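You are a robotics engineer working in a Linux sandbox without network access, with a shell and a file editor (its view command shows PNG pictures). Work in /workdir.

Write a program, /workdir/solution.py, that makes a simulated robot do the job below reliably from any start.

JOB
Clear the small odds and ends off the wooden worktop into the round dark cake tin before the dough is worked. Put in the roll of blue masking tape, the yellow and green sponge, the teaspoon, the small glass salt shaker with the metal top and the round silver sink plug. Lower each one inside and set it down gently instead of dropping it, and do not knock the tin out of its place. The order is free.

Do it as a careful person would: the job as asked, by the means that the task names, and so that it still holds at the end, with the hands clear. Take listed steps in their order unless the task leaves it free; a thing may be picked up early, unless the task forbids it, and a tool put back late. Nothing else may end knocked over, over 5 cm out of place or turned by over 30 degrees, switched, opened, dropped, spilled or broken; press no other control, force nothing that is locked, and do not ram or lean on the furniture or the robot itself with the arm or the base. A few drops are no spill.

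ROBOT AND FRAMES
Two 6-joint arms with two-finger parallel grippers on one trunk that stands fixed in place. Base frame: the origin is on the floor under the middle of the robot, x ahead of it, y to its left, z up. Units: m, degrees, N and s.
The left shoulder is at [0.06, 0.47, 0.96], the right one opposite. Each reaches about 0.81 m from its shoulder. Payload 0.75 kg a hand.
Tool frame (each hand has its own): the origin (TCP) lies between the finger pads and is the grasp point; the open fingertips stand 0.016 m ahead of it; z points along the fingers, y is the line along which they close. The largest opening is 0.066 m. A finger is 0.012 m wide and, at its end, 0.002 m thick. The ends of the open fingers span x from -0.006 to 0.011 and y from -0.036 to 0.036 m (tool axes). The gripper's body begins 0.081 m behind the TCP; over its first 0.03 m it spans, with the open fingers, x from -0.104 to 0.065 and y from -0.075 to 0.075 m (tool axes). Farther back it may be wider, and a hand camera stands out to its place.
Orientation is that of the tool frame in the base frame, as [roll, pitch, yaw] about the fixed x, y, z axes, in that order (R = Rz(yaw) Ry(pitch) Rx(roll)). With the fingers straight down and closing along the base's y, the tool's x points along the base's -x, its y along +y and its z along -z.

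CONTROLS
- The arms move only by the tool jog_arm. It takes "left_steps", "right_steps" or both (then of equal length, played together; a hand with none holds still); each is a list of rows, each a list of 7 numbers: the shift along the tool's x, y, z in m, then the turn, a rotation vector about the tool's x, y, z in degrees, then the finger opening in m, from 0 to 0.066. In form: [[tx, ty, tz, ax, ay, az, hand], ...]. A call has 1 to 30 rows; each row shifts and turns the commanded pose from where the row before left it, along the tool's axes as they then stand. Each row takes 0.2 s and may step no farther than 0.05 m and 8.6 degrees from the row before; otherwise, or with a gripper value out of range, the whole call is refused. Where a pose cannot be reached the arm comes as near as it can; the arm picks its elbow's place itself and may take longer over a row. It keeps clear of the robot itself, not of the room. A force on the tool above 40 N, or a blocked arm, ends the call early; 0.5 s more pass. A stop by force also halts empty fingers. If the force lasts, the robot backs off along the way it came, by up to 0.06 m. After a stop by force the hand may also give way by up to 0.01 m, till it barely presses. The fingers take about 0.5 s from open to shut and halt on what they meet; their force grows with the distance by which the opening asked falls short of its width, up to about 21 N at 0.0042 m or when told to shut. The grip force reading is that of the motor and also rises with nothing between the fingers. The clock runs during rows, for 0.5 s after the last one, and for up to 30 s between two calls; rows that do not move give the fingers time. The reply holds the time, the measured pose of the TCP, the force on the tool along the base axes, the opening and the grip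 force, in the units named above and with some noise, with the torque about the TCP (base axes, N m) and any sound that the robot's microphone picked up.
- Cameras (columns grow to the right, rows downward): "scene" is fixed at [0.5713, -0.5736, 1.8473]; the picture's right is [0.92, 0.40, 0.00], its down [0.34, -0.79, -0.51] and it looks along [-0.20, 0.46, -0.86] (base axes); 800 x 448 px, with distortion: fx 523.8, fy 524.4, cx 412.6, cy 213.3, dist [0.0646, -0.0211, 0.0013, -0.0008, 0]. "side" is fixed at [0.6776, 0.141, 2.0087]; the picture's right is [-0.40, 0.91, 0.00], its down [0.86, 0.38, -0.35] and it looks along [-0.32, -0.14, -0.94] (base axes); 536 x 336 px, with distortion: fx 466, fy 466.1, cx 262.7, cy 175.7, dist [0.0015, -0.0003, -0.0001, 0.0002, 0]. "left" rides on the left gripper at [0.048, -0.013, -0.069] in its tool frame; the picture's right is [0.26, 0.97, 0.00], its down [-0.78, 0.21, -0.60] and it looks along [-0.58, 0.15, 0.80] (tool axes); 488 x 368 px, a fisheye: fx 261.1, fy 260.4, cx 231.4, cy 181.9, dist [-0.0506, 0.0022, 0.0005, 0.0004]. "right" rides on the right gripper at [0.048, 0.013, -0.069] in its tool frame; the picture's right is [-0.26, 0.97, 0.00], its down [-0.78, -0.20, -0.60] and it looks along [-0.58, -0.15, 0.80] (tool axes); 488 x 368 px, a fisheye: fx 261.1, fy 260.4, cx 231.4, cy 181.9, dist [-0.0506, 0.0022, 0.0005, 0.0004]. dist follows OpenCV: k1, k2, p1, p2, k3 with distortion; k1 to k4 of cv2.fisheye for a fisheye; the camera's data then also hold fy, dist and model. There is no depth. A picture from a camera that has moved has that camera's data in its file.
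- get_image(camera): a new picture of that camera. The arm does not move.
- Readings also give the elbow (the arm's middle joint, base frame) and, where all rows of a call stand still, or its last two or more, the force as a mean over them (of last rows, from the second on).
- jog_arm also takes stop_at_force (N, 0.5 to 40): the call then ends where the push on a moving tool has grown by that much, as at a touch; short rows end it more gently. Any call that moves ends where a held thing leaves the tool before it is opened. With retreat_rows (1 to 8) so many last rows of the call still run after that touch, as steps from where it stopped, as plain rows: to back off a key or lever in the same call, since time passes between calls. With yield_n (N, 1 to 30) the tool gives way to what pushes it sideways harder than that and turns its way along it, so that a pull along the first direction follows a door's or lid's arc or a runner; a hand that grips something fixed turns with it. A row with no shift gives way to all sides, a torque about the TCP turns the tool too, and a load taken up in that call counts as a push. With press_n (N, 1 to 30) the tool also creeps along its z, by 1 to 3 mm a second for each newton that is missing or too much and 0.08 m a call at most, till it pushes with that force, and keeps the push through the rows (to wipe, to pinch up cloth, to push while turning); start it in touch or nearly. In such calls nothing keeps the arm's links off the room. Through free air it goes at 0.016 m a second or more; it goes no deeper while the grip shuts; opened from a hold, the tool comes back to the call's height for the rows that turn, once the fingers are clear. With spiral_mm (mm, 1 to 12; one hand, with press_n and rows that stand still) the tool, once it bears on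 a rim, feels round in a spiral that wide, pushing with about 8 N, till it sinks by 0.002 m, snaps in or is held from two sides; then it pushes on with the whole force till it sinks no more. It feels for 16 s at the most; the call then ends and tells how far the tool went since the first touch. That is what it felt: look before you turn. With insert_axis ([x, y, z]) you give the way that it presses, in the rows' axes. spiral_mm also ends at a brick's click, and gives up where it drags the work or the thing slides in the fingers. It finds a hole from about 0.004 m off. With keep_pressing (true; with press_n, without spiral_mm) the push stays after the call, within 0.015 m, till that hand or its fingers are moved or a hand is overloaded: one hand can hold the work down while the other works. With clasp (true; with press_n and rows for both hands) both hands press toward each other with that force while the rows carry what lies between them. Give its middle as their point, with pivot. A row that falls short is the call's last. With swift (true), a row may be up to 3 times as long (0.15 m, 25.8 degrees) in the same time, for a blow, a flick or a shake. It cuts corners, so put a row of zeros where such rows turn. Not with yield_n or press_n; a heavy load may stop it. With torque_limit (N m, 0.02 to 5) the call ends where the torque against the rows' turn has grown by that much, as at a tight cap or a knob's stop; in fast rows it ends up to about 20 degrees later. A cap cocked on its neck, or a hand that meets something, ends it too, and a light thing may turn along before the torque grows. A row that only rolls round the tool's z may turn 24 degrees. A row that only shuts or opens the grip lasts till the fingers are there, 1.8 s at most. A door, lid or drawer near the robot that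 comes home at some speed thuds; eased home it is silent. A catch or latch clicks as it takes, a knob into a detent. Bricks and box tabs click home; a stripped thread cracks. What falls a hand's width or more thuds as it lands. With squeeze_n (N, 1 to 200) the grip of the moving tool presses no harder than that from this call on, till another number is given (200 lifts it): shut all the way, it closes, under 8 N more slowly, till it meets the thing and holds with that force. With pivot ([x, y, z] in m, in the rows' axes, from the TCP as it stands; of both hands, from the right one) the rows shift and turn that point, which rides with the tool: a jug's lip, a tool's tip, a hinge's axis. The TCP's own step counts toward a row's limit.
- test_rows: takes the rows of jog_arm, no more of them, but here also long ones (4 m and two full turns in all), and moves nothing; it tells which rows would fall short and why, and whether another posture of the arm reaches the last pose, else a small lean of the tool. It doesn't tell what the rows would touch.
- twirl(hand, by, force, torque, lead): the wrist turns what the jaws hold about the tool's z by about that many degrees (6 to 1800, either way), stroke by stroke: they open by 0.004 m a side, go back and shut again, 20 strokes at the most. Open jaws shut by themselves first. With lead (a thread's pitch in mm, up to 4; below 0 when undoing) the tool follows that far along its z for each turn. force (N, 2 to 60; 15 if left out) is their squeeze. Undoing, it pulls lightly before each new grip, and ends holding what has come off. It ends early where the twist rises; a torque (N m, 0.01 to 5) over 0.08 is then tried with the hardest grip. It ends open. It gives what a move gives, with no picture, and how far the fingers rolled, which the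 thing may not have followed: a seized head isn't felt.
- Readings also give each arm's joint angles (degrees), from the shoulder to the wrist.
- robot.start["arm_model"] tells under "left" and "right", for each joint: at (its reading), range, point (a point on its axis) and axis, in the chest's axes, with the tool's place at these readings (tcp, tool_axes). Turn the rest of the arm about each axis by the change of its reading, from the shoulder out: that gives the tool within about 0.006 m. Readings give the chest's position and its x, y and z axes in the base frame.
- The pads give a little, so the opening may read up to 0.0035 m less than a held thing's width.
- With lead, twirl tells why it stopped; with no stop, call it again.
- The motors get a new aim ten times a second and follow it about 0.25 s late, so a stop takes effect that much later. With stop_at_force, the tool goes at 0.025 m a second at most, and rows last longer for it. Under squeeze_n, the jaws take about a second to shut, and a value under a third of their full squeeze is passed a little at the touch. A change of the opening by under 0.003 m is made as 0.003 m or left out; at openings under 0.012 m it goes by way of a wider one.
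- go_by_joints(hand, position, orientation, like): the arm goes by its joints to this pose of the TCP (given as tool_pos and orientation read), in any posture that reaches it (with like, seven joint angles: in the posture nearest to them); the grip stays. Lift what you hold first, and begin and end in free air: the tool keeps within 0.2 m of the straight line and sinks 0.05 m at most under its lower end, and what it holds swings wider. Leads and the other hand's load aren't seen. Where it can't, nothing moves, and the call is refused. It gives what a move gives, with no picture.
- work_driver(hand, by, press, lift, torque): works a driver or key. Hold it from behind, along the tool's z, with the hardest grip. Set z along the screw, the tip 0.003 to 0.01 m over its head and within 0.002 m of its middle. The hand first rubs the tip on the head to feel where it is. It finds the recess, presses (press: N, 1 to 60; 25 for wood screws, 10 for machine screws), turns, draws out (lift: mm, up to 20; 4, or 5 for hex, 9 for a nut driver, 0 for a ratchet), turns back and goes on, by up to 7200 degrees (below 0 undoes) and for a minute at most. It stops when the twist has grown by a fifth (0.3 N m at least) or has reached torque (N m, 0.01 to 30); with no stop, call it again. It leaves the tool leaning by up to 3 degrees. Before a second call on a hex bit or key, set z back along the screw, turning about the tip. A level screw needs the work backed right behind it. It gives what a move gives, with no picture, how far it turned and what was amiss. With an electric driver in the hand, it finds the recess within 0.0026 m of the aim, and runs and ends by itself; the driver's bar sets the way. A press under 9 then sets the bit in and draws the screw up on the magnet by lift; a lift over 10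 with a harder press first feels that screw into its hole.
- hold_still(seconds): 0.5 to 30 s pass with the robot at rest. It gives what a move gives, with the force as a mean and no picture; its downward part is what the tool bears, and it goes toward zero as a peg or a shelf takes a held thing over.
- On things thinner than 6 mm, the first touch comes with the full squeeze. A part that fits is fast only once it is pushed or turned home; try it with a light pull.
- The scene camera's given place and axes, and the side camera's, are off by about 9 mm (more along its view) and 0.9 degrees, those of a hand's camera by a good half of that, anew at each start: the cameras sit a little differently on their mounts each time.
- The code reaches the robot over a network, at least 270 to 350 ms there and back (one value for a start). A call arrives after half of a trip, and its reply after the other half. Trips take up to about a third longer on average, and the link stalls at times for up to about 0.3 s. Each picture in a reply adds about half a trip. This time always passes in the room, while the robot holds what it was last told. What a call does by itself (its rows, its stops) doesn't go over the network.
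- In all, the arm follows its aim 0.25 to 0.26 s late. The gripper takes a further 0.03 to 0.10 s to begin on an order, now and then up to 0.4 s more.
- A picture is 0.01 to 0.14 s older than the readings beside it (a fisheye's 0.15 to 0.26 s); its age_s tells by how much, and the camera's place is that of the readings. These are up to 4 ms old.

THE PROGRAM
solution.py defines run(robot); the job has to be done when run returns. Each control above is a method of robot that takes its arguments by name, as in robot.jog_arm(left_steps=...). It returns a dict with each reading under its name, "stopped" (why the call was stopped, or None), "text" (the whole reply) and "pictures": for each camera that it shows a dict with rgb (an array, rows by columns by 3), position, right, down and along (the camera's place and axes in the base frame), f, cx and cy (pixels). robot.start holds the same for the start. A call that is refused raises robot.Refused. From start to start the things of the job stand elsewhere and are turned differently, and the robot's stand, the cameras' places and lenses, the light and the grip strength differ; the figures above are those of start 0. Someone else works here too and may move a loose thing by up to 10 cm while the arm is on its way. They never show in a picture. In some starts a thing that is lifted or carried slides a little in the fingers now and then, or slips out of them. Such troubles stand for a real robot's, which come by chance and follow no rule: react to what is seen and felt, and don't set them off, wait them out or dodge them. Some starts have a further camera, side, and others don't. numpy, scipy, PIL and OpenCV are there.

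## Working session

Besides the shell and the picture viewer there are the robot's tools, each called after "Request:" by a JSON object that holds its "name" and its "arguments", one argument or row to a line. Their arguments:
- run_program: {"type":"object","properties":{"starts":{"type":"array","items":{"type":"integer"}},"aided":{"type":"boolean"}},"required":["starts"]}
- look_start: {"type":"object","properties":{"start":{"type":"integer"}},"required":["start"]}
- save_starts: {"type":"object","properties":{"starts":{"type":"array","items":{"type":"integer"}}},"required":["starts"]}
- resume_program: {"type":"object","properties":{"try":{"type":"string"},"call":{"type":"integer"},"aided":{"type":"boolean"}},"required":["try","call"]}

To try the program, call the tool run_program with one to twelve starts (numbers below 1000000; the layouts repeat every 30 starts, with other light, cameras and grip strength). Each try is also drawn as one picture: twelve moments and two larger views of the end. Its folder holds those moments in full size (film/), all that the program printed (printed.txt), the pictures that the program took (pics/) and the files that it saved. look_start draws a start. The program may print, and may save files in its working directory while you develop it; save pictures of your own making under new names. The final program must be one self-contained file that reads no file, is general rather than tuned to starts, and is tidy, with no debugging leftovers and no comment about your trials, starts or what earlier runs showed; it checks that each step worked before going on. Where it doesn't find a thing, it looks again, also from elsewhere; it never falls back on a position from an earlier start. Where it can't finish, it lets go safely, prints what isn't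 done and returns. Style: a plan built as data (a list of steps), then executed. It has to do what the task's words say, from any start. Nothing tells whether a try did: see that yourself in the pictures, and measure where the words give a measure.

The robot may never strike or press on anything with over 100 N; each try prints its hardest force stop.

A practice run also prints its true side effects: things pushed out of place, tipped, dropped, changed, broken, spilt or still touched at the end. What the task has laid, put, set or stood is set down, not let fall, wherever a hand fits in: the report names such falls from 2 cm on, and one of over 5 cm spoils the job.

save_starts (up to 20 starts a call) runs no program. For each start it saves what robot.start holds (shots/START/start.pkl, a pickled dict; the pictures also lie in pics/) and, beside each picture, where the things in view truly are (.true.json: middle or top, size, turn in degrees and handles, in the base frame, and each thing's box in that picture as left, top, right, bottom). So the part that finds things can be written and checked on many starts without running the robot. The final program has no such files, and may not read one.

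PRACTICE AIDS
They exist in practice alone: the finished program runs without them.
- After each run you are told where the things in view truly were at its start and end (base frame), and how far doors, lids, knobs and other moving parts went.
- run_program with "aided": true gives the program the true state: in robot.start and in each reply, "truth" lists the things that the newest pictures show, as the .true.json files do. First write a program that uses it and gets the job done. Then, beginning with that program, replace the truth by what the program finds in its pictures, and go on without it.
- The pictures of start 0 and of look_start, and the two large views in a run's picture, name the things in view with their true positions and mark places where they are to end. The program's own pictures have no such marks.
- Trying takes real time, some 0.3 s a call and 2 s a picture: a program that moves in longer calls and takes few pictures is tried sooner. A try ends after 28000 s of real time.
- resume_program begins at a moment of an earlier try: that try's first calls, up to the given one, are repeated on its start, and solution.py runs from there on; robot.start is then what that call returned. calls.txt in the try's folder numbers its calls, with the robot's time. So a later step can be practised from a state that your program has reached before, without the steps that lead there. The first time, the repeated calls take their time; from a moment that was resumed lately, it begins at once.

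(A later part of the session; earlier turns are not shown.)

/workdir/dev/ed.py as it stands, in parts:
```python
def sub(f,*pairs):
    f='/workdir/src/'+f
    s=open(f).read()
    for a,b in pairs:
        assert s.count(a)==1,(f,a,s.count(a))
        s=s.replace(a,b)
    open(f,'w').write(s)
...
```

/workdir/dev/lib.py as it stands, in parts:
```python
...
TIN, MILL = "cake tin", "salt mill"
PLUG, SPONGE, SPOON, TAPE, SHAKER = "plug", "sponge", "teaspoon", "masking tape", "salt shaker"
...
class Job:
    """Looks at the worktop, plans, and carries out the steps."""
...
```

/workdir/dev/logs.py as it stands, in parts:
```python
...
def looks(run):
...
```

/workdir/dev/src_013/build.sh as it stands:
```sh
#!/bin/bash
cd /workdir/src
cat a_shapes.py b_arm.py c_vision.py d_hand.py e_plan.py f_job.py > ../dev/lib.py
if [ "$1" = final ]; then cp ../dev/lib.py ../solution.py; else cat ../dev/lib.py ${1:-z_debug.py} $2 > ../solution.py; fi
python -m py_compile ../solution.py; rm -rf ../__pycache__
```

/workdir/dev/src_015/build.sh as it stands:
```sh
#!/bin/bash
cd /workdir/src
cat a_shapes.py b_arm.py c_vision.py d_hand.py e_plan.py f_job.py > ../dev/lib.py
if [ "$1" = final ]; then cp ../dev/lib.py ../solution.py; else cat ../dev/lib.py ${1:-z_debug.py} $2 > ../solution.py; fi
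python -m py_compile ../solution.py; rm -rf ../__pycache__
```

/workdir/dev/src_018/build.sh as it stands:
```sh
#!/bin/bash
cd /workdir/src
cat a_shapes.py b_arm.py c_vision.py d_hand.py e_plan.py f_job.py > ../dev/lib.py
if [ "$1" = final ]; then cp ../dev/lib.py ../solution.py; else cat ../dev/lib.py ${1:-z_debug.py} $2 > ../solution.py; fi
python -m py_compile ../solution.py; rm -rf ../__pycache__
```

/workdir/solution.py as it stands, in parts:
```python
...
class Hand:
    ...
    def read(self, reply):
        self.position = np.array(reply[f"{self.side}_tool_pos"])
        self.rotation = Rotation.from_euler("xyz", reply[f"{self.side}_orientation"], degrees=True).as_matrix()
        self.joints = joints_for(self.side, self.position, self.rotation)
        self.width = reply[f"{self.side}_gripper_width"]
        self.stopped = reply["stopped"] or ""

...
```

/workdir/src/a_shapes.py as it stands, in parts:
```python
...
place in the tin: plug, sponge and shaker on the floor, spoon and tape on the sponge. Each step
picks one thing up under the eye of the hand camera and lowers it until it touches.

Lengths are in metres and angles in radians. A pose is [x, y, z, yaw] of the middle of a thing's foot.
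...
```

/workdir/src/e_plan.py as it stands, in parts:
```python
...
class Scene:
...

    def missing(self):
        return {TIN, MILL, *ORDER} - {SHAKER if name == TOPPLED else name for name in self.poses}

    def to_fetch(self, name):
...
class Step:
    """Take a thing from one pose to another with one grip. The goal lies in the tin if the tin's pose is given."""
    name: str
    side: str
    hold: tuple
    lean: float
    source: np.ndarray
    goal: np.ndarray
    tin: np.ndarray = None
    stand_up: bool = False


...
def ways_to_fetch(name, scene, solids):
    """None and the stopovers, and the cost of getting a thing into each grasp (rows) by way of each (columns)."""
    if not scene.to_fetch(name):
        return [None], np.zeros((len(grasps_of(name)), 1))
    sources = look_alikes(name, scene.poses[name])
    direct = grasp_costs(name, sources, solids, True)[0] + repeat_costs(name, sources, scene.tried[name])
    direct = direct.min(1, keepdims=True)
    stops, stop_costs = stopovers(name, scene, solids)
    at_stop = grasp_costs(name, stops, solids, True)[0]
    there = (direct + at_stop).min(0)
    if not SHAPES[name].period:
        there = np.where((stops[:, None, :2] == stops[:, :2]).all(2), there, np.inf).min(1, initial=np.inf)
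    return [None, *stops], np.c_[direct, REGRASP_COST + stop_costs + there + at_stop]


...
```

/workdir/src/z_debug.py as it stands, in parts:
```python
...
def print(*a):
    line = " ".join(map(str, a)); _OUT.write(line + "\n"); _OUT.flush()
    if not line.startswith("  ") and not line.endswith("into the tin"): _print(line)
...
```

```bash
cd /workdir; for r in 014_start0 014_start11; do echo == $r; grep -v '^      \[' runs/$r/full.txt | grep -v '^   nb' | cut -c1-190 | awk '/^masking tape/{p=1} p' | grep -v -E 'sight True|refine True' | head -24; done
```

```text
== 014_start0
masking tape: left hand, into the tin
   held off [ -1. -13. -17.] tilt 24 w 15.4
   sight False ke tin [3 8] z-0.3 [ 5.6 -2.4 -0.1] q0.00
   held off [ -0. -13. -15.] tilt 24 w 15.4
   sight False ke tin [3 8] z-0.3 [ 5.6 -2.4 -0.1] q0.00
   held off [ -0. -13. -16.] tilt 24 w 15.4
   sight False ke tin [3 8] z-0.3 [ 5.6 -2.4 -0.1] q0.00
Setback: the tin is not where it was
  lowered +12.9 True xy [ 2. -0.]
   survey ke tin [-4 14] z0.0 | t mill [ 2 -3] z0.0 | g tape [6 9] z0.0 | sponge [-3 15] z8.4 | plug [-10  13] z4.0 | shaker [-7 13] z4.0 | aspoon [ 4 11] z35.0 
   step lean -30 hold [0.0, 0.047, 0.016, 0.0, 0.0] room 41 from [0.376, 0.408, 0.9, 2.618] to [0.48, -0.006, 0.941, 1.833]
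masking tape: left hand, into the tin
   held off [-3. -5. -0.] tilt 4 w 17.5
   sight False ke tin [-4 14] z0.0 [ 6.  -1.9 -0.1] q0.00
   held off [-2. -4. -1.] tilt 4 w 17.5
   sight False ke tin [-4 14] z0.0 [ 6.  -1.9 -0.1] q0.00
   held off [-2. -5. -1.] tilt 4 w 17.5
   sight False ke tin [-4 14] z0.0 [ 6.  -1.9 -0.1] q0.00
Setback: the tin is not where it was
  lowered +1.3 True xy [ 1. -1.]
   survey ke tin [-6 14] z0.0 | t mill [ 5 -3] z0.0 | g tape [-6 19] z0.0 | sponge [-4 14] z8.4 | plug [-12  13] z4.0 | shaker [-9 13] z4.0 | aspoon [ 3 11] z35.0 
   step lean -30 hold [0.0, 0.047, 0.016, 0.0, 0.0] room 46 from [0.36, 0.417, 0.9, 2.618] to [0.478, -0.006, 0.941, 1.833]
masking tape: left hand, into the tin
   held off [-3. -5.  2.] tilt 5 w 18.4
== 014_start11
masking tape: left hand, into the tin
   held off [-4. -2.  6.] tilt 2 w 18.2
   sight False ke tin [4 6] z-3.7 [-0.4 -3.  -0.2] q0.00
   held off [-5. -3.  7.] tilt 2 w 18.2
   sight False ke tin [4 6] z-3.7 [-0.4 -3.  -0.2] q0.00
   held off [-5. -3.  7.] tilt 3 w 18.2
   sight False ke tin [4 6] z-3.7 [-0.4 -3.  -0.2] q0.00
Setback: the tin is not where it was
  lowered -1.6 True xy [ 2. -1.]
   survey ke tin [6 4] z0.0 | t mill [-2  0] z0.0 | g tape [11  5] z0.0 | sponge [5 3] z6.0 | plug [2 1] z4.0 | shaker [4 4] z4.0 | aspoon [ 6 -2] z35.0 
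   step lean -35 hold [0.0, 0.047, 0.016, 0.0, 0.0] room 35 from [0.433, 0.31, 0.9, 2.356] to [0.37, -0.104, 0.941, 1.571]
masking tape: left hand, into the tin
Setback: the load has left the left hand
   survey ke tin [9 7] z0.0 | t mill [-2  0] z0.0 | g tape [ 9 18] z0.0 | sponge [8 6] z6.0 | plug [5 4] z4.0 | shaker [7 7] z4.0 | aspoon [9 1] z35.0 
   step lean -35 hold [0.0, 0.047, 0.016, 0.0, 0.0] room 37 from [0.427, 0.325, 0.9, 2.356] to [0.373, -0.101, 0.941, 1.571]
masking tape: left hand, into the tin
   held off [-4. -0.  5.] tilt 3 w 19.5
   sight False ke tin [9 7] z0.0 [ 0.4 -2.8 -0.3] q0.00
   held off [-4. -0.  7.] tilt 4 w 19.5
   sight False ke tin [9 7] z0.0 [ 0.4 -2.8 -0.3] q0.00
   held off [-4. -1.  6.] tilt 4 w 19.5
   sight False ke tin [9 7] z0.0 [ 0.4 -2.8 -0.3] q0.00
Setback: the tin is not where it was
  lowered +5.6 True xy [ 1. -0.]
```

```bash
cd /workdir; grep -n 'left the tool' runs/018_start101/full.txt | cut -c1-120; awk '$2>280 && $2<345' runs/018_start101/calls.txt | tr '\n' ';'; ls runs/018_start101/pics | grep scene.png | head -3; cd dev; python - <<'E'
from logs import *
L=looks('018_start101');v=L[30];print({n:v.poses[n].round(4).tolist() for n in v.packed|{TIN}},v.packed)
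E
```

```text
128:      [288s l 17r  [0.3832, 0.0569, 1.07] w0.0 g24.2 F[3.5, -4.3, 3.0] stopped in row 11 (left hand): the held thing
105 280.1 s jog_arm;106 281.6 s jog_arm;107 283.0 s jog_arm;108 284.9 s jog_arm;109 288.3 s jog_arm;110 289.5 s jog_arm;111 291.8 s jog_arm;112 294.2 s jog_arm;113 295.9 s jog_arm;114 301.7 s jog_arm;115 302.1 s get_image;116 304.9 s jog_arm;117 305.4 s get_image;118 308.1 s jog_arm;119 308.4 s get_image;120 311.0 s jog_arm;121 311.4 s get_image;122 315.9 s jog_arm;123 316.3 s get_image;124 319.2 s jog_arm;125 319.5 s get_image;126 322.2 s jog_arm;127 322.6 s get_image;128 325.2 s jog_arm;129 325.5 s get_image;130 326.0 s get_image;131 326.6 s get_image;132 344.5 s jog_arm;133 344.8 s get_image;000_scene.png
021_scene.png
156_scene.png
{'plug': [0.4279, -0.0591, 0.9016, 3.4034], 'cake tin': [0.3779, -0.0691, 0.8976, -0.0], 'teaspoon': [0.3479, -0.0991, 0.9326, 5.236], 'sponge': [0.3582, -0.105, 0.9031, 2.0954]} {'plug', 'teaspoon', 'sponge'}
```

```bash
cd /workdir/src; cat > x3.py <<'E'


_init = Job.__init__
def _preset(j, r):
    _init(j, r)
    j.poses.update({n: np.array(p) for n, p in {'plug': [0.4279, -0.0591, 0.9016, 3.4034], 'cake tin': [0.3779, -0.0691, 0.8976, -0.0], 'teaspoon': [0.3479, -0.0991, 0.9326, 5.236], 'sponge': [0.3582, -0.105, 0.9031, 2.0954]}.items()})
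    j.packed |= {PLUG, SPOON, SPONGE}
Job.__init__ = _preset
E
./build.sh z_debug.py x3.py
```

```text
(no output)
```

Request:
{"name": "resume_program", "arguments": {
  "try": "018_start101",
  "call": 130,
  "aided": true
}}

```text
start 101: the program ran to its end; ended at 710 s after 141 calls; force stops 0; side effects: none; picture: runs/024_start101/film.png
truly, at the start (base frame, m): masking tape middle [0.426, 0.303, 0.912], turned 4.0 degrees; cake tin middle [0.374, -0.078, 0.937], turned -178.0 degrees; sponge middle [0.444, -0.477, 0.916]; teaspoon middle [0.476, 0.108, 0.907], turned -19.0 degrees; salt shaker middle [0.39, 0.205, 0.944], turned 176.0 degrees; plug middle [0.415, -0.323, 0.913], turned 156.0 degrees
truly, at the end (base frame, m): masking tape middle [0.366, -0.094, 0.944], turned -49.0 degrees; cake tin middle [0.374, -0.078, 0.937], turned -178.0 degrees; sponge middle [0.356, -0.117, 0.92]; teaspoon middle [0.329, -0.094, 0.936], turned -68.0 degrees; salt shaker middle [0.367, -0.019, 0.948], turned 26.0 degrees; plug middle [0.424, -0.066, 0.917], turned 168.0 degrees; salt mill middle [0.45, -0.58, 0.99], turned -90.0 degrees; kitchen scale tare button middle [0.309, 0.705, 0.919], slid to -0.0 (shut 0.0, open 0.002); kitchen scale middle [0.395, 0.76, 0.909], turned -90.0 degrees
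truly, parts that move: kitchen scale tare button slides from 0 (shut) to 2 (open) mm: -0 at the start, -0 to -0 on the way, -0 at the end; top tool unit drawer slides from 0 (shut) to 475 (open) mm: 0 at the start, 0 to 0 on the way, 0 at the end; right pantry cupboard door turns from 0 (shut) to 108 (open) degrees: 0 at the start, 0 to 0 on the way, 0 at the end; left pantry cupboard door turns from 0 (shut) to 108 (open) degrees: 0 at the start, 0 to 0 on the way, 0 at the end
toppled salt shaker: left hand, to a handier place
toppled salt shaker: left hand, to a handier place
All five things are in the tin.
cpu 128 robot 710.1
```

```bash
cd /workdir; python - <<'E'
import glob,re,numpy as np
for f in sorted(glob.glob('runs/01[3-8]_*/full.txt')):
    L=[l.rstrip() for l in open(f)];t0=None;goal=None
    for i,l in enumerate(L):
        m=re.match(r'(plug|sponge|teaspoon|masking tape|salt shaker): (\w+) hand, (.*)',l)
        if m: cur=m[1];kind=m[3]
        g=re.match(r'   step.* to \[(.*)\]',l)
        if g: goal=np.array(eval(g[1]))
        j=re.match(r'      \[(\d+)s \w \d+r (.*?) \[([-\d.]+), ([-\d.]+), ([-\d.]+)\] w([\d.]+)',l)
        if j:
            p=np.array([float(j[k]) for k in (3,4,5)])
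            if 'squeeze' in j[2]: t0,p0=int(j[1]),p
            if 'left the tool' in l and t0: print(f[5:-9],cur[-6:],'dt',int(j[1])-t0,'up',round((p-p0)[2]*1e3),'across',round(np.hypot(*(p-p0)[:2])*1e3),'to goal',round(np.hypot(*(p-goal[:3])[:2])*1e3),'w',j[6],kind[:4])
E
```

```text
013_start0 plug dt 2 up 28 across 2 to goal 261 w 0.0 into
013_start0 plug dt 4 up 112 across 7 to goal 129 w 0.0 into
013_start10 plug dt 5 up 66 across 66 to goal 310 w 0.0 into
013_start10 plug dt 5 up 98 across 157 to goal 170 w 0.0 into
013_start10 g tape dt 6 up 100 across 173 to goal 392 w 0.0 into
013_start13 aspoon dt 2 up 30 across 1 to goal 109 w 0.0 to a
013_start2 plug dt 4 up 91 across 96 to goal 166 w 0.0 into
013_start3 aspoon dt 2 up 32 across 0 to goal 272 w 0.0 into
014_start0 g tape dt 5 up 101 across 146 to goal 261 w 0.0 into
014_start0 g tape dt 2 up 28 across 1 to goal 306 w 0.0 into
014_start11 g tape dt 2 up 30 across 1 to goal 382 w 0.0 into
014_start11 g tape dt 3 up 29 across 1 to goal 385 w 0.0 into
014_start12 g tape dt 2 up 29 across 2 to goal 532 w 0.0 into
014_start20 g tape dt 5 up 89 across 171 to goal 312 w 0.0 into
014_start27 plug dt 3 up 32 across 1 to goal 221 w 0.0 to a
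014_start27 shaker dt 5 up 64 across 71 to goal 239 w 0.0 into
015_start11 aspoon dt 4 up 96 across 2 to goal 241 w 0.0 into
015_start11 aspoon dt 3 up 33 across 1 to goal 152 w 0.0 to a
015_start24 shaker dt 5 up 83 across 107 to goal 278 w 0.0 into
015_start44 aspoon dt 2 up 31 across 2 to goal 25 w 0.0 to a
015_start44 g tape dt 5 up 62 across 79 to goal 508 w 0.0 into
016_start15 shaker dt 4 up 49 across 32 to goal 333 w 0.0 into
016_start23 aspoon dt 5 up 94 across 1 to goal 177 w 0.0 into
016_start37 g tape dt 2 up 28 across 1 to goal 402 w 0.0 into
018_start101 shaker dt 5 up 102 across 155 to goal 71 w 0.0 into
018_start104 plug dt 2 up 29 across 1 to goal 225 w 0.0 into
018_start60 aspoon dt 2 up 28 across 0 to goal 228 w 0.0 into
018_start72 shaker dt 4 up 43 across 118 to goal 48 w 0.0 to a
018_start86 aspoon dt 5 up 129 across 3 to goal 156 w 0.0 to a
018_start87 plug dt 4 up 103 across 7 to goal 212 w 0.0 into
018_start87 aspoon dt 4 up 126 across 0 to goal 197 w 0.0 into
```

```bash
cd /workdir/src; PYTHONPATH=../dev python - <<'E'
from ed import *
sub('a_shapes.py',('''picks one thing up under the eye of the hand camera and lowers it until it touches.
''','''picks one thing up under the eye of the hand camera and lowers it until it touches. After a setback
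the worktop is surveyed and planned anew, and a shaker that has toppled is first stood up again.
'''))
sub('e_plan.py',('''    """Take a thing from one pose to another with one grip. The goal lies in the tin if the tin's pose is given."""
''','''    """Take a thing from one pose to another with one grip.

    The goal lies in the tin if the tin's pose is given. With stand_up the thing is turned upright on the way.
    """
'''),
('''    """None and the stopovers, and the cost of getting a thing into each grasp (rows) by way of each (columns)."""
''','''    """The stopovers, first of them None for no stop, and the cost of each grasp (rows) by way of each (columns)."""
'''),
('''    def missing(self):
''','''    def missing(self):
        """The things whose place is not known."""
'''))
E
./build.sh final; cd ..; awk 'length>120{print FILENAME": "FNR}' solution.py; python -m pyflakes solution.py 2>&1 | head; python - <<'E'
import re,collections
s=open('/workdir/solution.py').read()
names=set(re.findall(r'^(?:def|class) (\w+)|^    def (\w+)|^([A-Z_]+) =',s,re.M));names={''.join(n) for n in names}
print([n for n in names if len(re.findall(r'\b'+n+r'\b',s))<2]);print(len(s.split('\n')))
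E
sed -n '/^class Scene/,/^def risk/p;/^def stopovers/,/^def make_plan/p' solution.py
```

```text
python3.13: No module named pyflakes
[]
1344
class Scene:
    """What is known: the poses of the things, which are in the tin, and what has been tried with each."""

    def __init__(self):
        self.poses = {}
        self.packed = set()
        self.worktop = np.zeros((0, 2))
        self.tried = {name: [] for name in GRIPS}
        self.blocked = {name: [] for name in ORDER}

    def note(self, name, pose):
        """Take a new pose of a thing. What lies in the tin goes along with it."""
        if name == TIN:
            for inside in self.packed:
                self.poses[inside] = self.poses[inside] + np.r_[(pose - self.poses[TIN])[:3], 0]
        self.poses.pop({SHAKER: TOPPLED, TOPPLED: SHAKER}.get(name), None)
        self.poses[name] = np.array(pose)

    def outline_worktop(self):
        """The worktop reaches at least as far as the things that have stood on it: its two corners."""
        feet = np.vstack([self.worktop, *(placed(SHAPES[name].skin, pose)[:, :2] for name, pose in self.poses.items())])
        self.worktop = np.array([feet.min(0), feet.max(0)])

    def solids(self, *but):
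        """The room that the things take, less the named ones."""
        return [(*placed(np.array([[x, y, 0]]), pose)[0, :2], middle, half, pose[2] + top)
                for name, pose in self.poses.items() if name not in but
                for x, y, middle, half, top in SHAPES[name].solids]

    def missing(self):
        """The things whose place is not known."""
        return {TIN, MILL, *ORDER} - {SHAKER if name == TOPPLED else name for name in self.poses}

    def to_fetch(self, name):
        return name in self.poses and name not in self.packed and len(self.tried[name]) < MOST_TRIES


@dataclass(frozen=True)
class Step:
    """Take a thing from one pose to another with one grip.

    The goal lies in the tin if the tin's pose is given. With stand_up the thing is turned upright on the way.
    """
    name: str
    side: str
    hold: tuple
    lean: float
    source: np.ndarray
    goal: np.ndarray
    tin: np.ndarray = None
    stand_up: bool = False


def risk(margin):
def stopovers(name, scene, solids):
    """Poses on the worktop near the tin at which a thing can be put down for another grip, and their costs."""
    (low_x, low_y), (high_x, high_y) = worktop = scene.worktop
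    places = np.mgrid[low_x + 0.035:high_x:0.035, low_y:high_y:0.04, TABLE:TABLE + 1, 0:1].reshape(4, -1).T
    places = places[np.abs(np.linalg.norm(places[:, :2] - scene.poses[TIN][:2], axis=1) - 0.21) < 0.07]
    stops = turned(places, ALL_YAWS[::2])
    skins = placed(SHAPES[name].skin, stops)
    on_worktop = ((skins[..., :2] > worktop[0]) & (skins[..., :2] < worktop[1])).all((1, 2))
    gaps = clearance(skins, solids)
    return stops[on_worktop & (gaps > 0.015)], risk(gaps[on_worktop & (gaps > 0.015)] - 0.008)


def ways_to_fetch(name, scene, solids):
    """The stopovers, first of them None for no stop, and the cost of each grasp (rows) by way of each (columns)."""
    if not scene.to_fetch(name):
        return [None], np.zeros((len(grasps_of(name)), 1))
    sources = look_alikes(name, scene.poses[name])
    direct = grasp_costs(name, sources, solids, True)[0] + repeat_costs(name, sources, scene.tried[name])
    direct = direct.min(1, keepdims=True)
    stops, stop_costs = stopovers(name, scene, solids)
    at_stop = grasp_costs(name, stops, solids, True)[0]
    there = (direct + at_stop).min(0)
    if not SHAPES[name].period:
        there = np.where((stops[:, None, :2] == stops[:, :2]).all(2), there, np.inf).min(1, initial=np.inf)
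    return [None, *stops], np.c_[direct, REGRASP_COST + stop_costs + there + at_stop]


def stood_up(side, hold, lean):
    """What a grasp of the toppled shaker becomes when the hand has turned it upright."""
    return side, (0, 0, SHAPES[SHAKER].height / 2 + hold[0], hold[3], 0), lean + np.cos(hold[3]) * np.pi / 2


def steps_to_stand_up(scene):
    """The steps that stand a toppled shaker on its foot, after turning it on the worktop if need be."""
    source, solids, grasps = scene.poses[TOPPLED], scene.solids(TOPPLED), grasps_of(TOPPLED)
    stands, stand_costs = stopovers(SHAKER, scene, solids)
    put = grasp_costs(SHAKER, stands, solids, True, [stood_up(*grasp) for grasp in grasps])[0] + stand_costs
    stops, fetch = ways_to_fetch(TOPPLED, scene, solids)
    total = fetch.min(1) + put.min(1, initial=np.inf)
    if total.min() > HOPELESS:
        return []
    best = total.argmin()
    stop = stops[fetch[best].argmin()]
    steps = [] if stop is None else [best_step(TOPPLED, source, stop, solids, scene.tried[TOPPLED])]
    start = source if stop is None else stop
    way = np.hypot(*(stands - start).T[:2]) - 0.1 * np.cos(stands[:, 3] - start[3])
    return [*steps, Step(TOPPLED, *grasps[best], start, stands[np.argmin(put[best] + 0.03 * way)], stand_up=True)]


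class Options:
    """The poses in the tin that a thing can be given, what each costs, and the steps that take it there."""

    def __init__(self, name, scene, gone):
        self.name, self.tin, self.tried = name, scene.poses[TIN], scene.tried[name]
        self.source = scene.poses[name] if scene.to_fetch(name) else None
        if name in scene.packed:
            self.spots, self.costs = scene.poses[name][None], np.zeros(1)
            return
        self.solids = scene.solids(name, *gone)
        self.spots, self.costs = self.spots_in_tin()
        for offset in scene.blocked[name]:
            self.costs += BLOCKED_COST * (np.linalg.norm(self.spots[:, :2] - self.tin[:2] - offset, axis=1) < 0.025)
        put = grasp_costs(name, look_alikes(name, self.spots), tall(self.solids), False)[0]
        put = put.reshape(len(put), len(self.spots), -1).min(2)
        self.stops, fetch = ways_to_fetch(name, scene, self.solids)
        total = fetch.min(1, keepdims=True) + put
        self.costs += total.min(0)
        self.ways = fetch.argmin(1)[total.argmin(0)]

    def spots_in_tin(self):
        period = SHAPES[self.name].period
        spots = np.c_[TIN_SPOTS + self.tin[:2], np.tile([self.tin[2] + LEVELS[self.name], 0], (len(TIN_SPOTS), 1))]
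        spots = turned(spots, ALL_YAWS[ALL_YAWS < period - 0.01] if period else [0])
        middles, radii = footprint(self.name, spots)
        wall = TIN_INSIDE - (np.linalg.norm(middles - self.tin[:2], axis=-1) + radii).max(1)
        return spots[wall > 0.006], risk(wall[wall > 0.006])

    def steps(self, index):
        if self.source is None or self.costs[index] > HOPELESS:
            return []
        stop = self.stops[self.ways[index]]
        if stop is None:
            return [best_step(self.name, self.source, self.spots[index], self.solids, self.tried, self.tin)]
        return [best_step(self.name, self.source, stop, self.solids, self.tried),
                best_step(self.name, stop, self.spots[index], self.solids, self.tried, self.tin)]


def make_plan(scene):
```

Request:
{"name": "run_program", "arguments": {
  "starts": [112,113,114,115,116,117,118,119,120,121,122,123]
}}

```text
start 112: the program ran to its end; ended at 525 s after 188 calls; force stops 0; side effects: none; picture: runs/025_start112/film.png
truly, at the start (base frame, m): masking tape middle [0.422, 0.393, 0.912], turned 129.0 degrees; cake tin middle [0.383, -0.134, 0.937], turned 8.0 degrees; sponge middle [0.466, -0.44, 0.916]; teaspoon middle [0.425, 0.11, 0.907], turned -103.0 degrees; salt shaker middle [0.348, 0.026, 0.944], turned -41.0 degrees; plug middle [0.328, -0.427, 0.913], turned -165.0 degrees; kitchen scale tare button middle [0.309, 0.705, 0.919], slid to -0.0 (shut 0.0, open 0.002); kitchen scale middle [0.395, 0.76, 0.909], turned -90.0 degrees; salt mill middle [0.45, -0.58, 0.99], turned -90.0 degrees
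truly, at the end (base frame, m): masking tape middle [0.392, -0.111, 0.95], turned 103.0 degrees; cake tin middle [0.383, -0.134, 0.937], turned 8.0 degrees; sponge middle [0.412, -0.119, 0.92]; teaspoon middle [0.39, -0.109, 0.935], turned -47.0 degrees; salt shaker middle [0.361, -0.195, 0.948], turned 139.0 degrees; plug middle [0.331, -0.123, 0.917], turned -104.0 degrees; salt mill middle [0.45, -0.58, 0.99], turned -90.0 degrees; kitchen scale tare button middle [0.309, 0.705, 0.919], slid to -0.0 (shut 0.0, open 0.002); kitchen scale middle [0.395, 0.76, 0.909], turned -90.0 degrees
truly, parts that move: kitchen scale tare button slides from 0 (shut) to 2 (open) mm: -0 at the start, -0 to -0 on the way, -0 at the end
plug: right hand, into the tin
sponge: right hand, into the tin
teaspoon: left hand, into the tin
salt shaker: right hand, into the tin
masking tape: left hand, into the tin
All five things are in the tin.

start 113: the program ran to its end; ended at 449 s after 169 calls; force stops 0; side effects: none; picture: runs/025_start113/film.png
truly, at the start (base frame, m): masking tape middle [0.406, 0.372, 0.912], turned -36.0 degrees; cake tin middle [0.433, -0.04, 0.937], turned -90.0 degrees; sponge middle [0.441, -0.402, 0.916]; teaspoon middle [0.455, 0.162, 0.907], turned 55.0 degrees; salt shaker middle [0.348, 0.121, 0.944], turned 149.0 degrees; plug middle [0.359, -0.199, 0.913], turned 79.0 degrees
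truly, at the end (base frame, m): masking tape middle [0.433, -0.011, 0.952], turned -79.0 degrees; cake tin middle [0.433, -0.04, 0.937], turned -90.0 degrees; sponge middle [0.425, -0.004, 0.92]; teaspoon middle [0.446, -0.017, 0.935], turned 149.0 degrees; salt shaker middle [0.423, -0.103, 0.948], turned 150.0 degrees; plug middle [0.483, -0.059, 0.917], turned 80.0 degrees; salt mill middle [0.45, -0.53, 0.99], turned -90.0 degrees; kitchen scale tare button middle [0.309, 0.755, 0.919], slid to -0.0 (shut 0.0, open 0.002); kitchen scale middle [0.395, 0.81, 0.909], turned -90.0 degrees
truly, parts that move: kitchen scale tare button slides from 0 (shut) to 2 (open) mm: -0 at the start, -0 to -0 on the way, -0 at the end; right pantry cupboard door turns from 0 (shut) to 108 (open) degrees: 0 at the start, 0 to 0 on the way, 0 at the end
plug: right hand, into the tin
sponge: right hand, into the tin
teaspoon: left hand, into the tin
salt shaker: left hand, into the tin
masking tape: left hand, into the tin
All five things are in the tin.

start 114: the program ran to its end; ended at 517 s after 196 calls; force stops 0; side effects: none; picture: runs/025_start114/film.png
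truly, at the start (base frame, m): masking tape middle [0.464, 0.302, 0.912], turned -178.0 degrees; cake tin middle [0.413, -0.044, 0.937], turned -4.0 degrees; sponge middle [0.472, -0.302, 0.916]; teaspoon middle [0.361, 0.134, 0.907], turned 167.0 degrees; salt shaker middle [0.317, 0.263, 0.944], turned -20.0 degrees; plug middle [0.331, -0.368, 0.913], turned -33.0 degrees
truly, at the end (base frame, m): masking tape middle [0.417, -0.011, 0.951], turned 154.0 degrees; cake tin middle [0.413, -0.044, 0.937], turned -4.0 degrees; sponge middle [0.399, -0.011, 0.92]; teaspoon middle [0.424, -0.02, 0.934], turned 168.0 degrees; salt shaker middle [0.414, -0.105, 0.948], turned -37.0 degrees; plug middle [0.466, -0.067, 0.917], turned -20.0 degrees; salt mill middle [0.45, -0.53, 0.99], turned -90.0 degrees; kitchen scale tare button middle [0.309, 0.755, 0.919], slid to -0.0 (shut 0.0, open 0.002); kitchen scale middle [0.395, 0.81, 0.909], turned -90.0 degrees
truly, parts that move: kitchen scale tare button slides from 0 (shut) to 2 (open) mm: -0 at the start, -0 to -0 on the way, -0 at the end; right pantry cupboard door turns from 0 (shut) to 108 (open) degrees: 0 at the start, 0 to 0 on the way, 0 at the end; left pantry cupboard door turns from 0 (shut) to 108 (open) degrees: 0 at the start, 0 to 0 on the way, 0 at the end
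plug: right hand, into the tin
sponge: right hand, into the tin
teaspoon: left hand, into the tin
salt shaker: left hand, into the tin
masking tape: left hand, into the tin
All five things are in the tin.

start 115: the program ran to its end; ended at 476 s after 182 calls; force stops 0; side effects: none; picture: runs/025_start115/film.png
truly, at the start (base frame, m): masking tape middle [0.429, 0.454, 0.912], turned 98.0 degrees; cake tin middle [0.402, -0.012, 0.937], turned 10.0 degrees; sponge middle [0.469, -0.259, 0.916]; teaspoon middle [0.447, 0.219, 0.907], turned 2.0 degrees; salt shaker middle [0.335, 0.205, 0.944], turned -158.0 degrees; plug middle [0.356, -0.391, 0.913], turned -50.0 degrees
truly, at the end (base frame, m): masking tape middle [0.386, -0.012, 0.941], turned 42.0 degrees; cake tin middle [0.403, -0.011, 0.937], turned 10.0 degrees; sponge middle [0.383, 0.027, 0.92]; teaspoon middle [0.402, 0.023, 0.938], turned 179.0 degrees; salt shaker middle [0.398, -0.085, 0.948], turned -145.0 degrees; plug middle [0.456, -0.02, 0.917], turned -11.0 degrees; salt mill middle [0.45, -0.53, 0.99], turned -90.0 degrees; kitchen scale tare button middle [0.309, 0.755, 0.919], slid to -0.0 (shut 0.0, open 0.002); kitchen scale middle [0.395, 0.81, 0.909], turned -90.0 degrees
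truly, parts that move: kitchen scale tare button slides from 0 (shut) to 2 (open) mm: -0 at the start, -0 to -0 on the way, -0 at the end; right pantry cupboard door turns from 0 (shut) to 108 (open) degrees: 0 at the start, 0 to 0 on the way, 0 at the end; left pantry cupboard door turns from 0 (shut) to 108 (open) degrees: 0 at the start, 0 to 0 on the way, 0 at the end
plug: right hand, into the tin
sponge: right hand, into the tin
teaspoon: left hand, into the tin
salt shaker: left hand, into the tin
salt shaker: left hand, into the tin
salt shaker: left hand, into the tin
masking tape: left hand, into the tin
All five things are in the tin.

start 116: the program ran to its end; ended at 722 s after 255 calls; force stops 0; side effects: none; picture: runs/025_start116/film.png
truly, at the start (base frame, m): masking tape middle [0.389, 0.314, 0.912], turned 146.0 degrees; cake tin middle [0.38, -0.142, 0.937], turned -97.0 degrees; sponge middle [0.452, -0.482, 0.916]; teaspoon middle [0.459, 0.067, 0.907], turned -87.0 degrees; salt shaker middle [0.385, 0.166, 0.944], turned 88.0 degrees; plug middle [0.478, -0.361, 0.913], turned -142.0 degrees; kitchen scale tare button middle [0.309, 0.705, 0.919], slid to -0.0 (shut 0.0, open 0.002); kitchen scale middle [0.395, 0.76, 0.909], turned -90.0 degrees
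truly, at the end (base frame, m): masking tape middle [0.37, -0.151, 0.947], turned 66.0 degrees; cake tin middle [0.38, -0.142, 0.937], turned -97.0 degrees; sponge middle [0.349, -0.174, 0.92]; teaspoon middle [0.376, -0.175, 0.937], turned 159.0 degrees; salt shaker middle [0.443, -0.12, 0.948], turned 58.0 degrees; plug middle [0.368, -0.088, 0.917], turned -112.0 degrees; salt mill middle [0.45, -0.58, 0.99], turned -90.0 degrees; kitchen scale tare button middle [0.309, 0.705, 0.919], slid to -0.0 (shut 0.0, open 0.002); kitchen scale middle [0.395, 0.76, 0.909], turned -90.0 degrees
truly, parts that move: kitchen scale tare button slides from 0 (shut) to 2 (open) mm: -0 at the start, -0 to -0 on the way, -0 at the end
plug: right hand, into the tin
plug: right hand, into the tin
plug: right hand, into the tin
sponge: right hand, into the tin
teaspoon: left hand, to a handier place
teaspoon: right hand, into the tin
salt shaker: left hand, to a handier place
salt shaker: right hand, into the tin
masking tape: left hand, to a handier place
masking tape: right hand, into the tin
All five things are in the tin.

start 117: the program ran to its end; ended at 548 s after 206 calls; force stops 0; side effects: none; picture: runs/025_start117/film.png
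truly, at the start (base frame, m): masking tape middle [0.396, 0.456, 0.912], turned 102.0 degrees; cake tin middle [0.483, 0.01, 0.937], turned -90.0 degrees; sponge middle [0.52, -0.176, 0.916]; teaspoon middle [0.514, 0.221, 0.907], turned 109.0 degrees; salt shaker middle [0.363, 0.252, 0.944], turned 131.0 degrees; plug middle [0.426, -0.322, 0.913], turned 108.0 degrees; salt mill middle [0.5, -0.48, 0.99], turned -90.0 degrees
truly, at the end (base frame, m): masking tape middle [0.498, 0.018, 0.95], turned 54.0 degrees; cake tin middle [0.483, 0.01, 0.937], turned -90.0 degrees; sponge middle [0.502, 0.04, 0.92]; teaspoon middle [0.504, 0.025, 0.939], turned 158.0 degrees; salt shaker middle [0.434, -0.022, 0.948], turned 101.0 degrees; plug middle [0.509, -0.042, 0.917], turned 115.0 degrees; salt mill middle [0.5, -0.48, 0.99], turned -90.0 degrees; kitchen scale tare button middle [0.359, 0.805, 0.919], slid to -0.0 (shut 0.0, open 0.002)
truly, parts that move: kitchen scale tare button slides from 0 (shut) to 2 (open) mm: -0 at the start, -0 to -0 on the way, -0 at the end; right pantry cupboard door turns from 0 (shut) to 108 (open) degrees: 0 at the start, 0 to 0 on the way, 0 at the end
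plug: right hand, to a handier place
plug: left hand, into the tin
sponge: right hand, into the tin
teaspoon: left hand, into the tin
salt shaker: left hand, into the tin
masking tape: left hand, into the tin
All five things are in the tin.

start 118: the program ran to its end; ended at 624 s after 222 calls; force stops 0; side effects: none; picture: runs/025_start118/film.png
truly, at the start (base frame, m): masking tape middle [0.384, 0.438, 0.912], turned 16.0 degrees; cake tin middle [0.378, 0.05, 0.937], turned -160.0 degrees; sponge middle [0.471, -0.16, 0.916]; teaspoon middle [0.427, 0.298, 0.907], turned 41.0 degrees; salt shaker middle [0.315, 0.267, 0.944], turned -148.0 degrees; plug middle [0.433, -0.267, 0.913], turned 146.0 degrees; salt mill middle [0.45, -0.48, 0.99], turned -90.0 degrees
truly, at the end (base frame, m): masking tape middle [0.39, 0.062, 0.947], turned -29.0 degrees; cake tin middle [0.378, 0.05, 0.937], turned -160.0 degrees; sponge middle [0.413, 0.076, 0.92]; teaspoon middle [0.396, 0.064, 0.967], turned 99.0 degrees; salt shaker middle [0.358, -0.013, 0.948], turned -179.0 degrees; plug middle [0.329, 0.062, 0.917], turned -168.0 degrees; salt mill middle [0.45, -0.48, 0.99], turned -90.0 degrees; kitchen scale tare button middle [0.309, 0.805, 0.919], slid to -0.0 (shut 0.0, open 0.002)
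truly, parts that move: kitchen scale tare button slides from 0 (shut) to 2 (open) mm: -0 at the start, -0 to -0 on the way, -0 at the end; right pantry cupboard door turns from 0 (shut) to 108 (open) degrees: 0 at the start, 0 to 0 on the way, 0 at the end; left pantry cupboard door turns from 0 (shut) to 108 (open) degrees: 0 at the start, 0 to 0 on the way, 0 at the end; top tool unit drawer slides from 0 (shut) to 475 (open) mm: 0 at the start, 0 to 0 on the way, 0 at the end
plug: right hand, into the tin
sponge: right hand, into the tin
teaspoon: left hand, into the tin
teaspoon: left hand, into the tin
salt shaker: left hand, into the tin
masking tape: left hand, into the tin
teaspoon: left hand, into the tin
Setback: the teaspoon did not come to rest at its place in the tin
teaspoon: left hand, into the tin
All five things are in the tin.

start 119: the program ran to its end; ended at 579 s after 212 calls; force stops 0; side effects: none; picture: runs/025_start119/film.png
truly, at the start (base frame, m): masking tape middle [0.438, 0.499, 0.912], turned 49.0 degrees; cake tin middle [0.373, 0.058, 0.937], turned 77.0 degrees; sponge middle [0.391, -0.34, 0.916]; teaspoon middle [0.471, 0.254, 0.907], turned 161.0 degrees; salt shaker middle [0.376, 0.363, 0.944], turned -79.0 degrees; plug middle [0.346, -0.234, 0.913], turned 58.0 degrees; salt mill middle [0.45, -0.48, 0.99], turned -90.0 degrees
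truly, at the end (base frame, m): masking tape middle [0.38, 0.086, 0.949], turned -1.0 degrees; cake tin middle [0.373, 0.058, 0.937], turned 77.0 degrees; sponge middle [0.376, 0.095, 0.92]; teaspoon middle [0.384, 0.083, 0.934], turned -28.0 degrees; salt shaker middle [0.319, 0.022, 0.948], turned -138.0 degrees; plug middle [0.391, 0.003, 0.917], turned 58.0 degrees; salt mill middle [0.45, -0.48, 0.99], turned -90.0 degrees; kitchen scale tare button middle [0.309, 0.805, 0.919], slid to -0.0 (shut 0.0, open 0.002); kitchen scale middle [0.395, 0.86, 0.909], turned -90.0 degrees
truly, parts that move: kitchen scale tare button slides from 0 (shut) to 2 (open) mm: -0 at the start, -0 to -0 on the way, -0 at the end
plug: right hand, to a handier place
plug: left hand, into the tin
sponge: right hand, into the tin
teaspoon: left hand, into the tin
salt shaker: left hand, into the tin
masking tape: left hand, into the tin
All five things are in the tin.

start 120: the program ran to its end; ended at 701 s after 265 calls; force stops 1, the hardest at 40 N; side effects: none; picture: runs/025_start120/film.png
truly, at the start (base frame, m): masking tape middle [0.379, 0.399, 0.912], turned -143.0 degrees; cake tin middle [0.483, 0.01, 0.937], turned -90.0 degrees; sponge middle [0.483, -0.344, 0.916]; teaspoon middle [0.527, 0.19, 0.907], turned 39.0 degrees; salt shaker middle [0.38, 0.205, 0.944], turned -164.0 degrees; plug middle [0.455, -0.182, 0.913], turned -117.0 degrees
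truly, at the end (base frame, m): masking tape middle [0.483, -0.002, 0.954], turned -176.0 degrees; cake tin middle [0.482, 0.01, 0.937], turned -90.0 degrees; sponge middle [0.489, -0.021, 0.92]; teaspoon middle [0.461, -0.01, 0.937], turned 5.0 degrees; salt shaker middle [0.445, 0.063, 0.948], turned -164.0 degrees; plug middle [0.524, 0.052, 0.917], turned -86.0 degrees; salt mill middle [0.5, -0.48, 0.99], turned -90.0 degrees; kitchen scale tare button middle [0.359, 0.805, 0.919], slid to -0.0 (shut 0.0, open 0.002)
truly, parts that move: kitchen scale tare button slides from 0 (shut) to 2 (open) mm: -0 at the start, -0 to -0 on the way, -0 at the end; right pantry cupboard door turns from 0 (shut) to 108 (open) degrees: 0 at the start, 0 to 0 on the way, 0 at the end; left pantry cupboard door turns from 0 (shut) to 108 (open) degrees: 0 at the start, 0 to 0 on the way, 0 at the end; top tool unit drawer slides from 0 (shut) to 475 (open) mm: 0 at the start, 0 to 0 on the way, 0 at the end
plug: right hand, into the tin
sponge: right hand, to a handier place
sponge: left hand, to a handier place
sponge: left hand, into the tin
teaspoon: left hand, to a handier place
teaspoon: left hand, into the tin
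salt shaker: left hand, into the tin
masking tape: left hand, into the tin
Setback: the load has left the left hand
masking tape: left hand, into the tin
All five things are in the tin.

start 121: the program ran to its end; ended at 456 s after 164 calls; force stops 0; side effects: none; picture: runs/025_start121/film.png
truly, at the start (base frame, m): masking tape middle [0.445, 0.431, 0.912], turned -25.0 degrees; cake tin middle [0.402, -0.024, 0.937], turned -78.0 degrees; sponge middle [0.43, -0.4, 0.916]; teaspoon middle [0.434, 0.239, 0.907], turned 19.0 degrees; salt shaker middle [0.31, 0.196, 0.944], turned 24.0 degrees; plug middle [0.328, -0.25, 0.913], turned -14.0 degrees
truly, at the end (base frame, m): masking tape middle [0.401, -0.009, 0.95], turned -80.0 degrees; cake tin middle [0.402, -0.024, 0.937], turned -77.0 degrees; sponge middle [0.392, 0.01, 0.92]; teaspoon middle [0.408, 0.002, 0.938], turned -174.0 degrees; salt shaker middle [0.39, -0.083, 0.948], turned 10.0 degrees; plug middle [0.453, -0.046, 0.917], turned -15.0 degrees; salt mill middle [0.45, -0.53, 0.99], turned -90.0 degrees; kitchen scale tare button middle [0.309, 0.755, 0.919], slid to -0.0 (shut 0.0, open 0.002); kitchen scale middle [0.395, 0.81, 0.909], turned -90.0 degrees
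truly, parts that move: kitchen scale tare button slides from 0 (shut) to 2 (open) mm: -0 at the start, -0 to -0 on the way, -0 at the end; right pantry cupboard door turns from 0 (shut) to 108 (open) degrees: 0 at the start, 0 to 0 on the way, 0 at the end; left pantry cupboard door turns from 0 (shut) to 108 (open) degrees: 0 at the start, 0 to 0 on the way, 0 at the end; top tool unit drawer slides from 0 (shut) to 475 (open) mm: 0 at the start, 0 to 0 on the way, 0 at the end
plug: right hand, into the tin
sponge: right hand, into the tin
teaspoon: left hand, into the tin
salt shaker: left hand, into the tin
masking tape: left hand, into the tin
All five things are in the tin.

start 122: the program ran to its end; ended at 460 s after 173 calls; force stops 0; side effects: none; picture: runs/025_start122/film.png
truly, at the start (base frame, m): masking tape middle [0.307, 0.322, 0.912], turned 73.0 degrees; cake tin middle [0.317, -0.084, 0.937], turned -8.0 degrees; sponge middle [0.389, -0.297, 0.916]; teaspoon middle [0.402, 0.215, 0.907], turned 173.0 degrees; salt shaker middle [0.383, 0.118, 0.944], turned 7.0 degrees; plug middle [0.272, -0.339, 0.913], turned -60.0 degrees; salt mill middle [0.4, -0.53, 0.99], turned -90.0 degrees
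truly, at the end (base frame, m): masking tape middle [0.329, -0.092, 0.945], turned 19.0 degrees; cake tin middle [0.315, -0.085, 0.937], turned -8.0 degrees; sponge middle [0.346, -0.118, 0.92]; teaspoon middle [0.35, -0.092, 0.937], turned -105.0 degrees; salt shaker middle [0.296, -0.025, 0.948], turned 5.0 degrees; plug middle [0.264, -0.094, 0.917], turned -29.0 degrees; salt mill middle [0.4, -0.53, 0.99], turned -90.0 degrees; kitchen scale tare button middle [0.259, 0.755, 0.919], slid to -0.0 (shut 0.0, open 0.002); kitchen scale middle [0.345, 0.81, 0.909], turned -90.0 degrees
truly, parts that move: kitchen scale tare button slides from 0 (shut) to 2 (open) mm: -0 at the start, -0 to -0 on the way, -0 at the end; top tool unit drawer slides from 0 (shut) to 475 (open) mm: 0 at the start, 0 to 0 on the way, 0 at the end; right pantry cupboard door turns from 0 (shut) to 108 (open) degrees: 0 at the start, 0 to 0 on the way, 0 at the end
plug: right hand, into the tin
sponge: right hand, into the tin
teaspoon: left hand, into the tin
salt shaker: left hand, into the tin
masking tape: left hand, into the tin
All five things are in the tin.

start 123: the program ran to its end; ended at 517 s after 191 calls; force stops 0; side effects: none; picture: runs/025_start123/film.png
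truly, at the start (base frame, m): masking tape middle [0.445, 0.349, 0.912], turned -164.0 degrees; cake tin middle [0.413, -0.088, 0.937], turned -93.0 degrees; sponge middle [0.427, -0.355, 0.916]; teaspoon middle [0.447, 0.149, 0.907], turned -122.0 degrees; salt shaker middle [0.302, 0.212, 0.944], turned -122.0 degrees; plug middle [0.322, -0.355, 0.913], turned 146.0 degrees
truly, at the end (base frame, m): masking tape middle [0.399, -0.117, 0.954], turned 135.0 degrees; cake tin middle [0.413, -0.088, 0.937], turned -93.0 degrees; sponge middle [0.393, -0.126, 0.92]; teaspoon middle [0.394, -0.108, 0.939], turned -46.0 degrees; salt shaker middle [0.407, -0.029, 0.948], turned -136.0 degrees; plug middle [0.464, -0.078, 0.917], turned 176.0 degrees; salt mill middle [0.45, -0.53, 0.99], turned -90.0 degrees; kitchen scale tare button middle [0.309, 0.755, 0.919], slid to -0.0 (shut 0.0, open 0.002); kitchen scale middle [0.395, 0.81, 0.909], turned -90.0 degrees
truly, parts that move: kitchen scale tare button slides from 0 (shut) to 2 (open) mm: -0 at the start, -0 to -0 on the way, -0 at the end; right pantry cupboard door turns from 0 (shut) to 108 (open) degrees: 0 at the start, 0 to 0 on the way, 0 at the end; left pantry cupboard door turns from 0 (shut) to 108 (open) degrees: 0 at the start, 0 to 0 on the way, 0 at the end
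plug: right hand, into the tin
sponge: right hand, into the tin
teaspoon: left hand, into the tin
salt shaker: left hand, into the tin
masking tape: left hand, to a handier place
masking tape: right hand, into the tin
All five things are in the tin.
```

```bash
cd /workdir; ls runs | tail -30; md5sum solution.py; wc -l solution.py; cat runs/025_start118/printed.txt; echo ------; cat runs/025_start120/printed.txt
```

```text
018_start74
018_start80
018_start86
018_start87
018_start88
018_start89
019_start1
019_start13
019_start22
019_start7
020_start10
020_start17
020_start25
020_start3
021_start104
022_start104
023_start104
024_start101
025_start112
025_start113
025_start114
025_start115
025_start116
025_start117
025_start118
025_start119
025_start120
025_start121
025_start122
025_start123
93c9db591b11489dc9e98ad03d0b1af9  solution.py
1343 solution.py
plug: right hand, into the tin
sponge: right hand, into the tin
teaspoon: left hand, into the tin
teaspoon: left hand, into the tin
salt shaker: left hand, into the tin
masking tape: left hand, into the tin
teaspoon: left hand, into the tin
Setback: the teaspoon did not come to rest at its place in the tin
teaspoon: left hand, into the tin
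All five things are in the tin.
------
plug: right hand, into the tin
sponge: right hand, to a handier place
sponge: left hand, to a handier place
sponge: left hand, into the tin
teaspoon: left hand, to a handier place
teaspoon: left hand, into the tin
salt shaker: left hand, into the tin
masking tape: left hand, into the tin
Setback: the load has left the left hand
masking tape: left hand, into the tin
All five things are in the tin.
```

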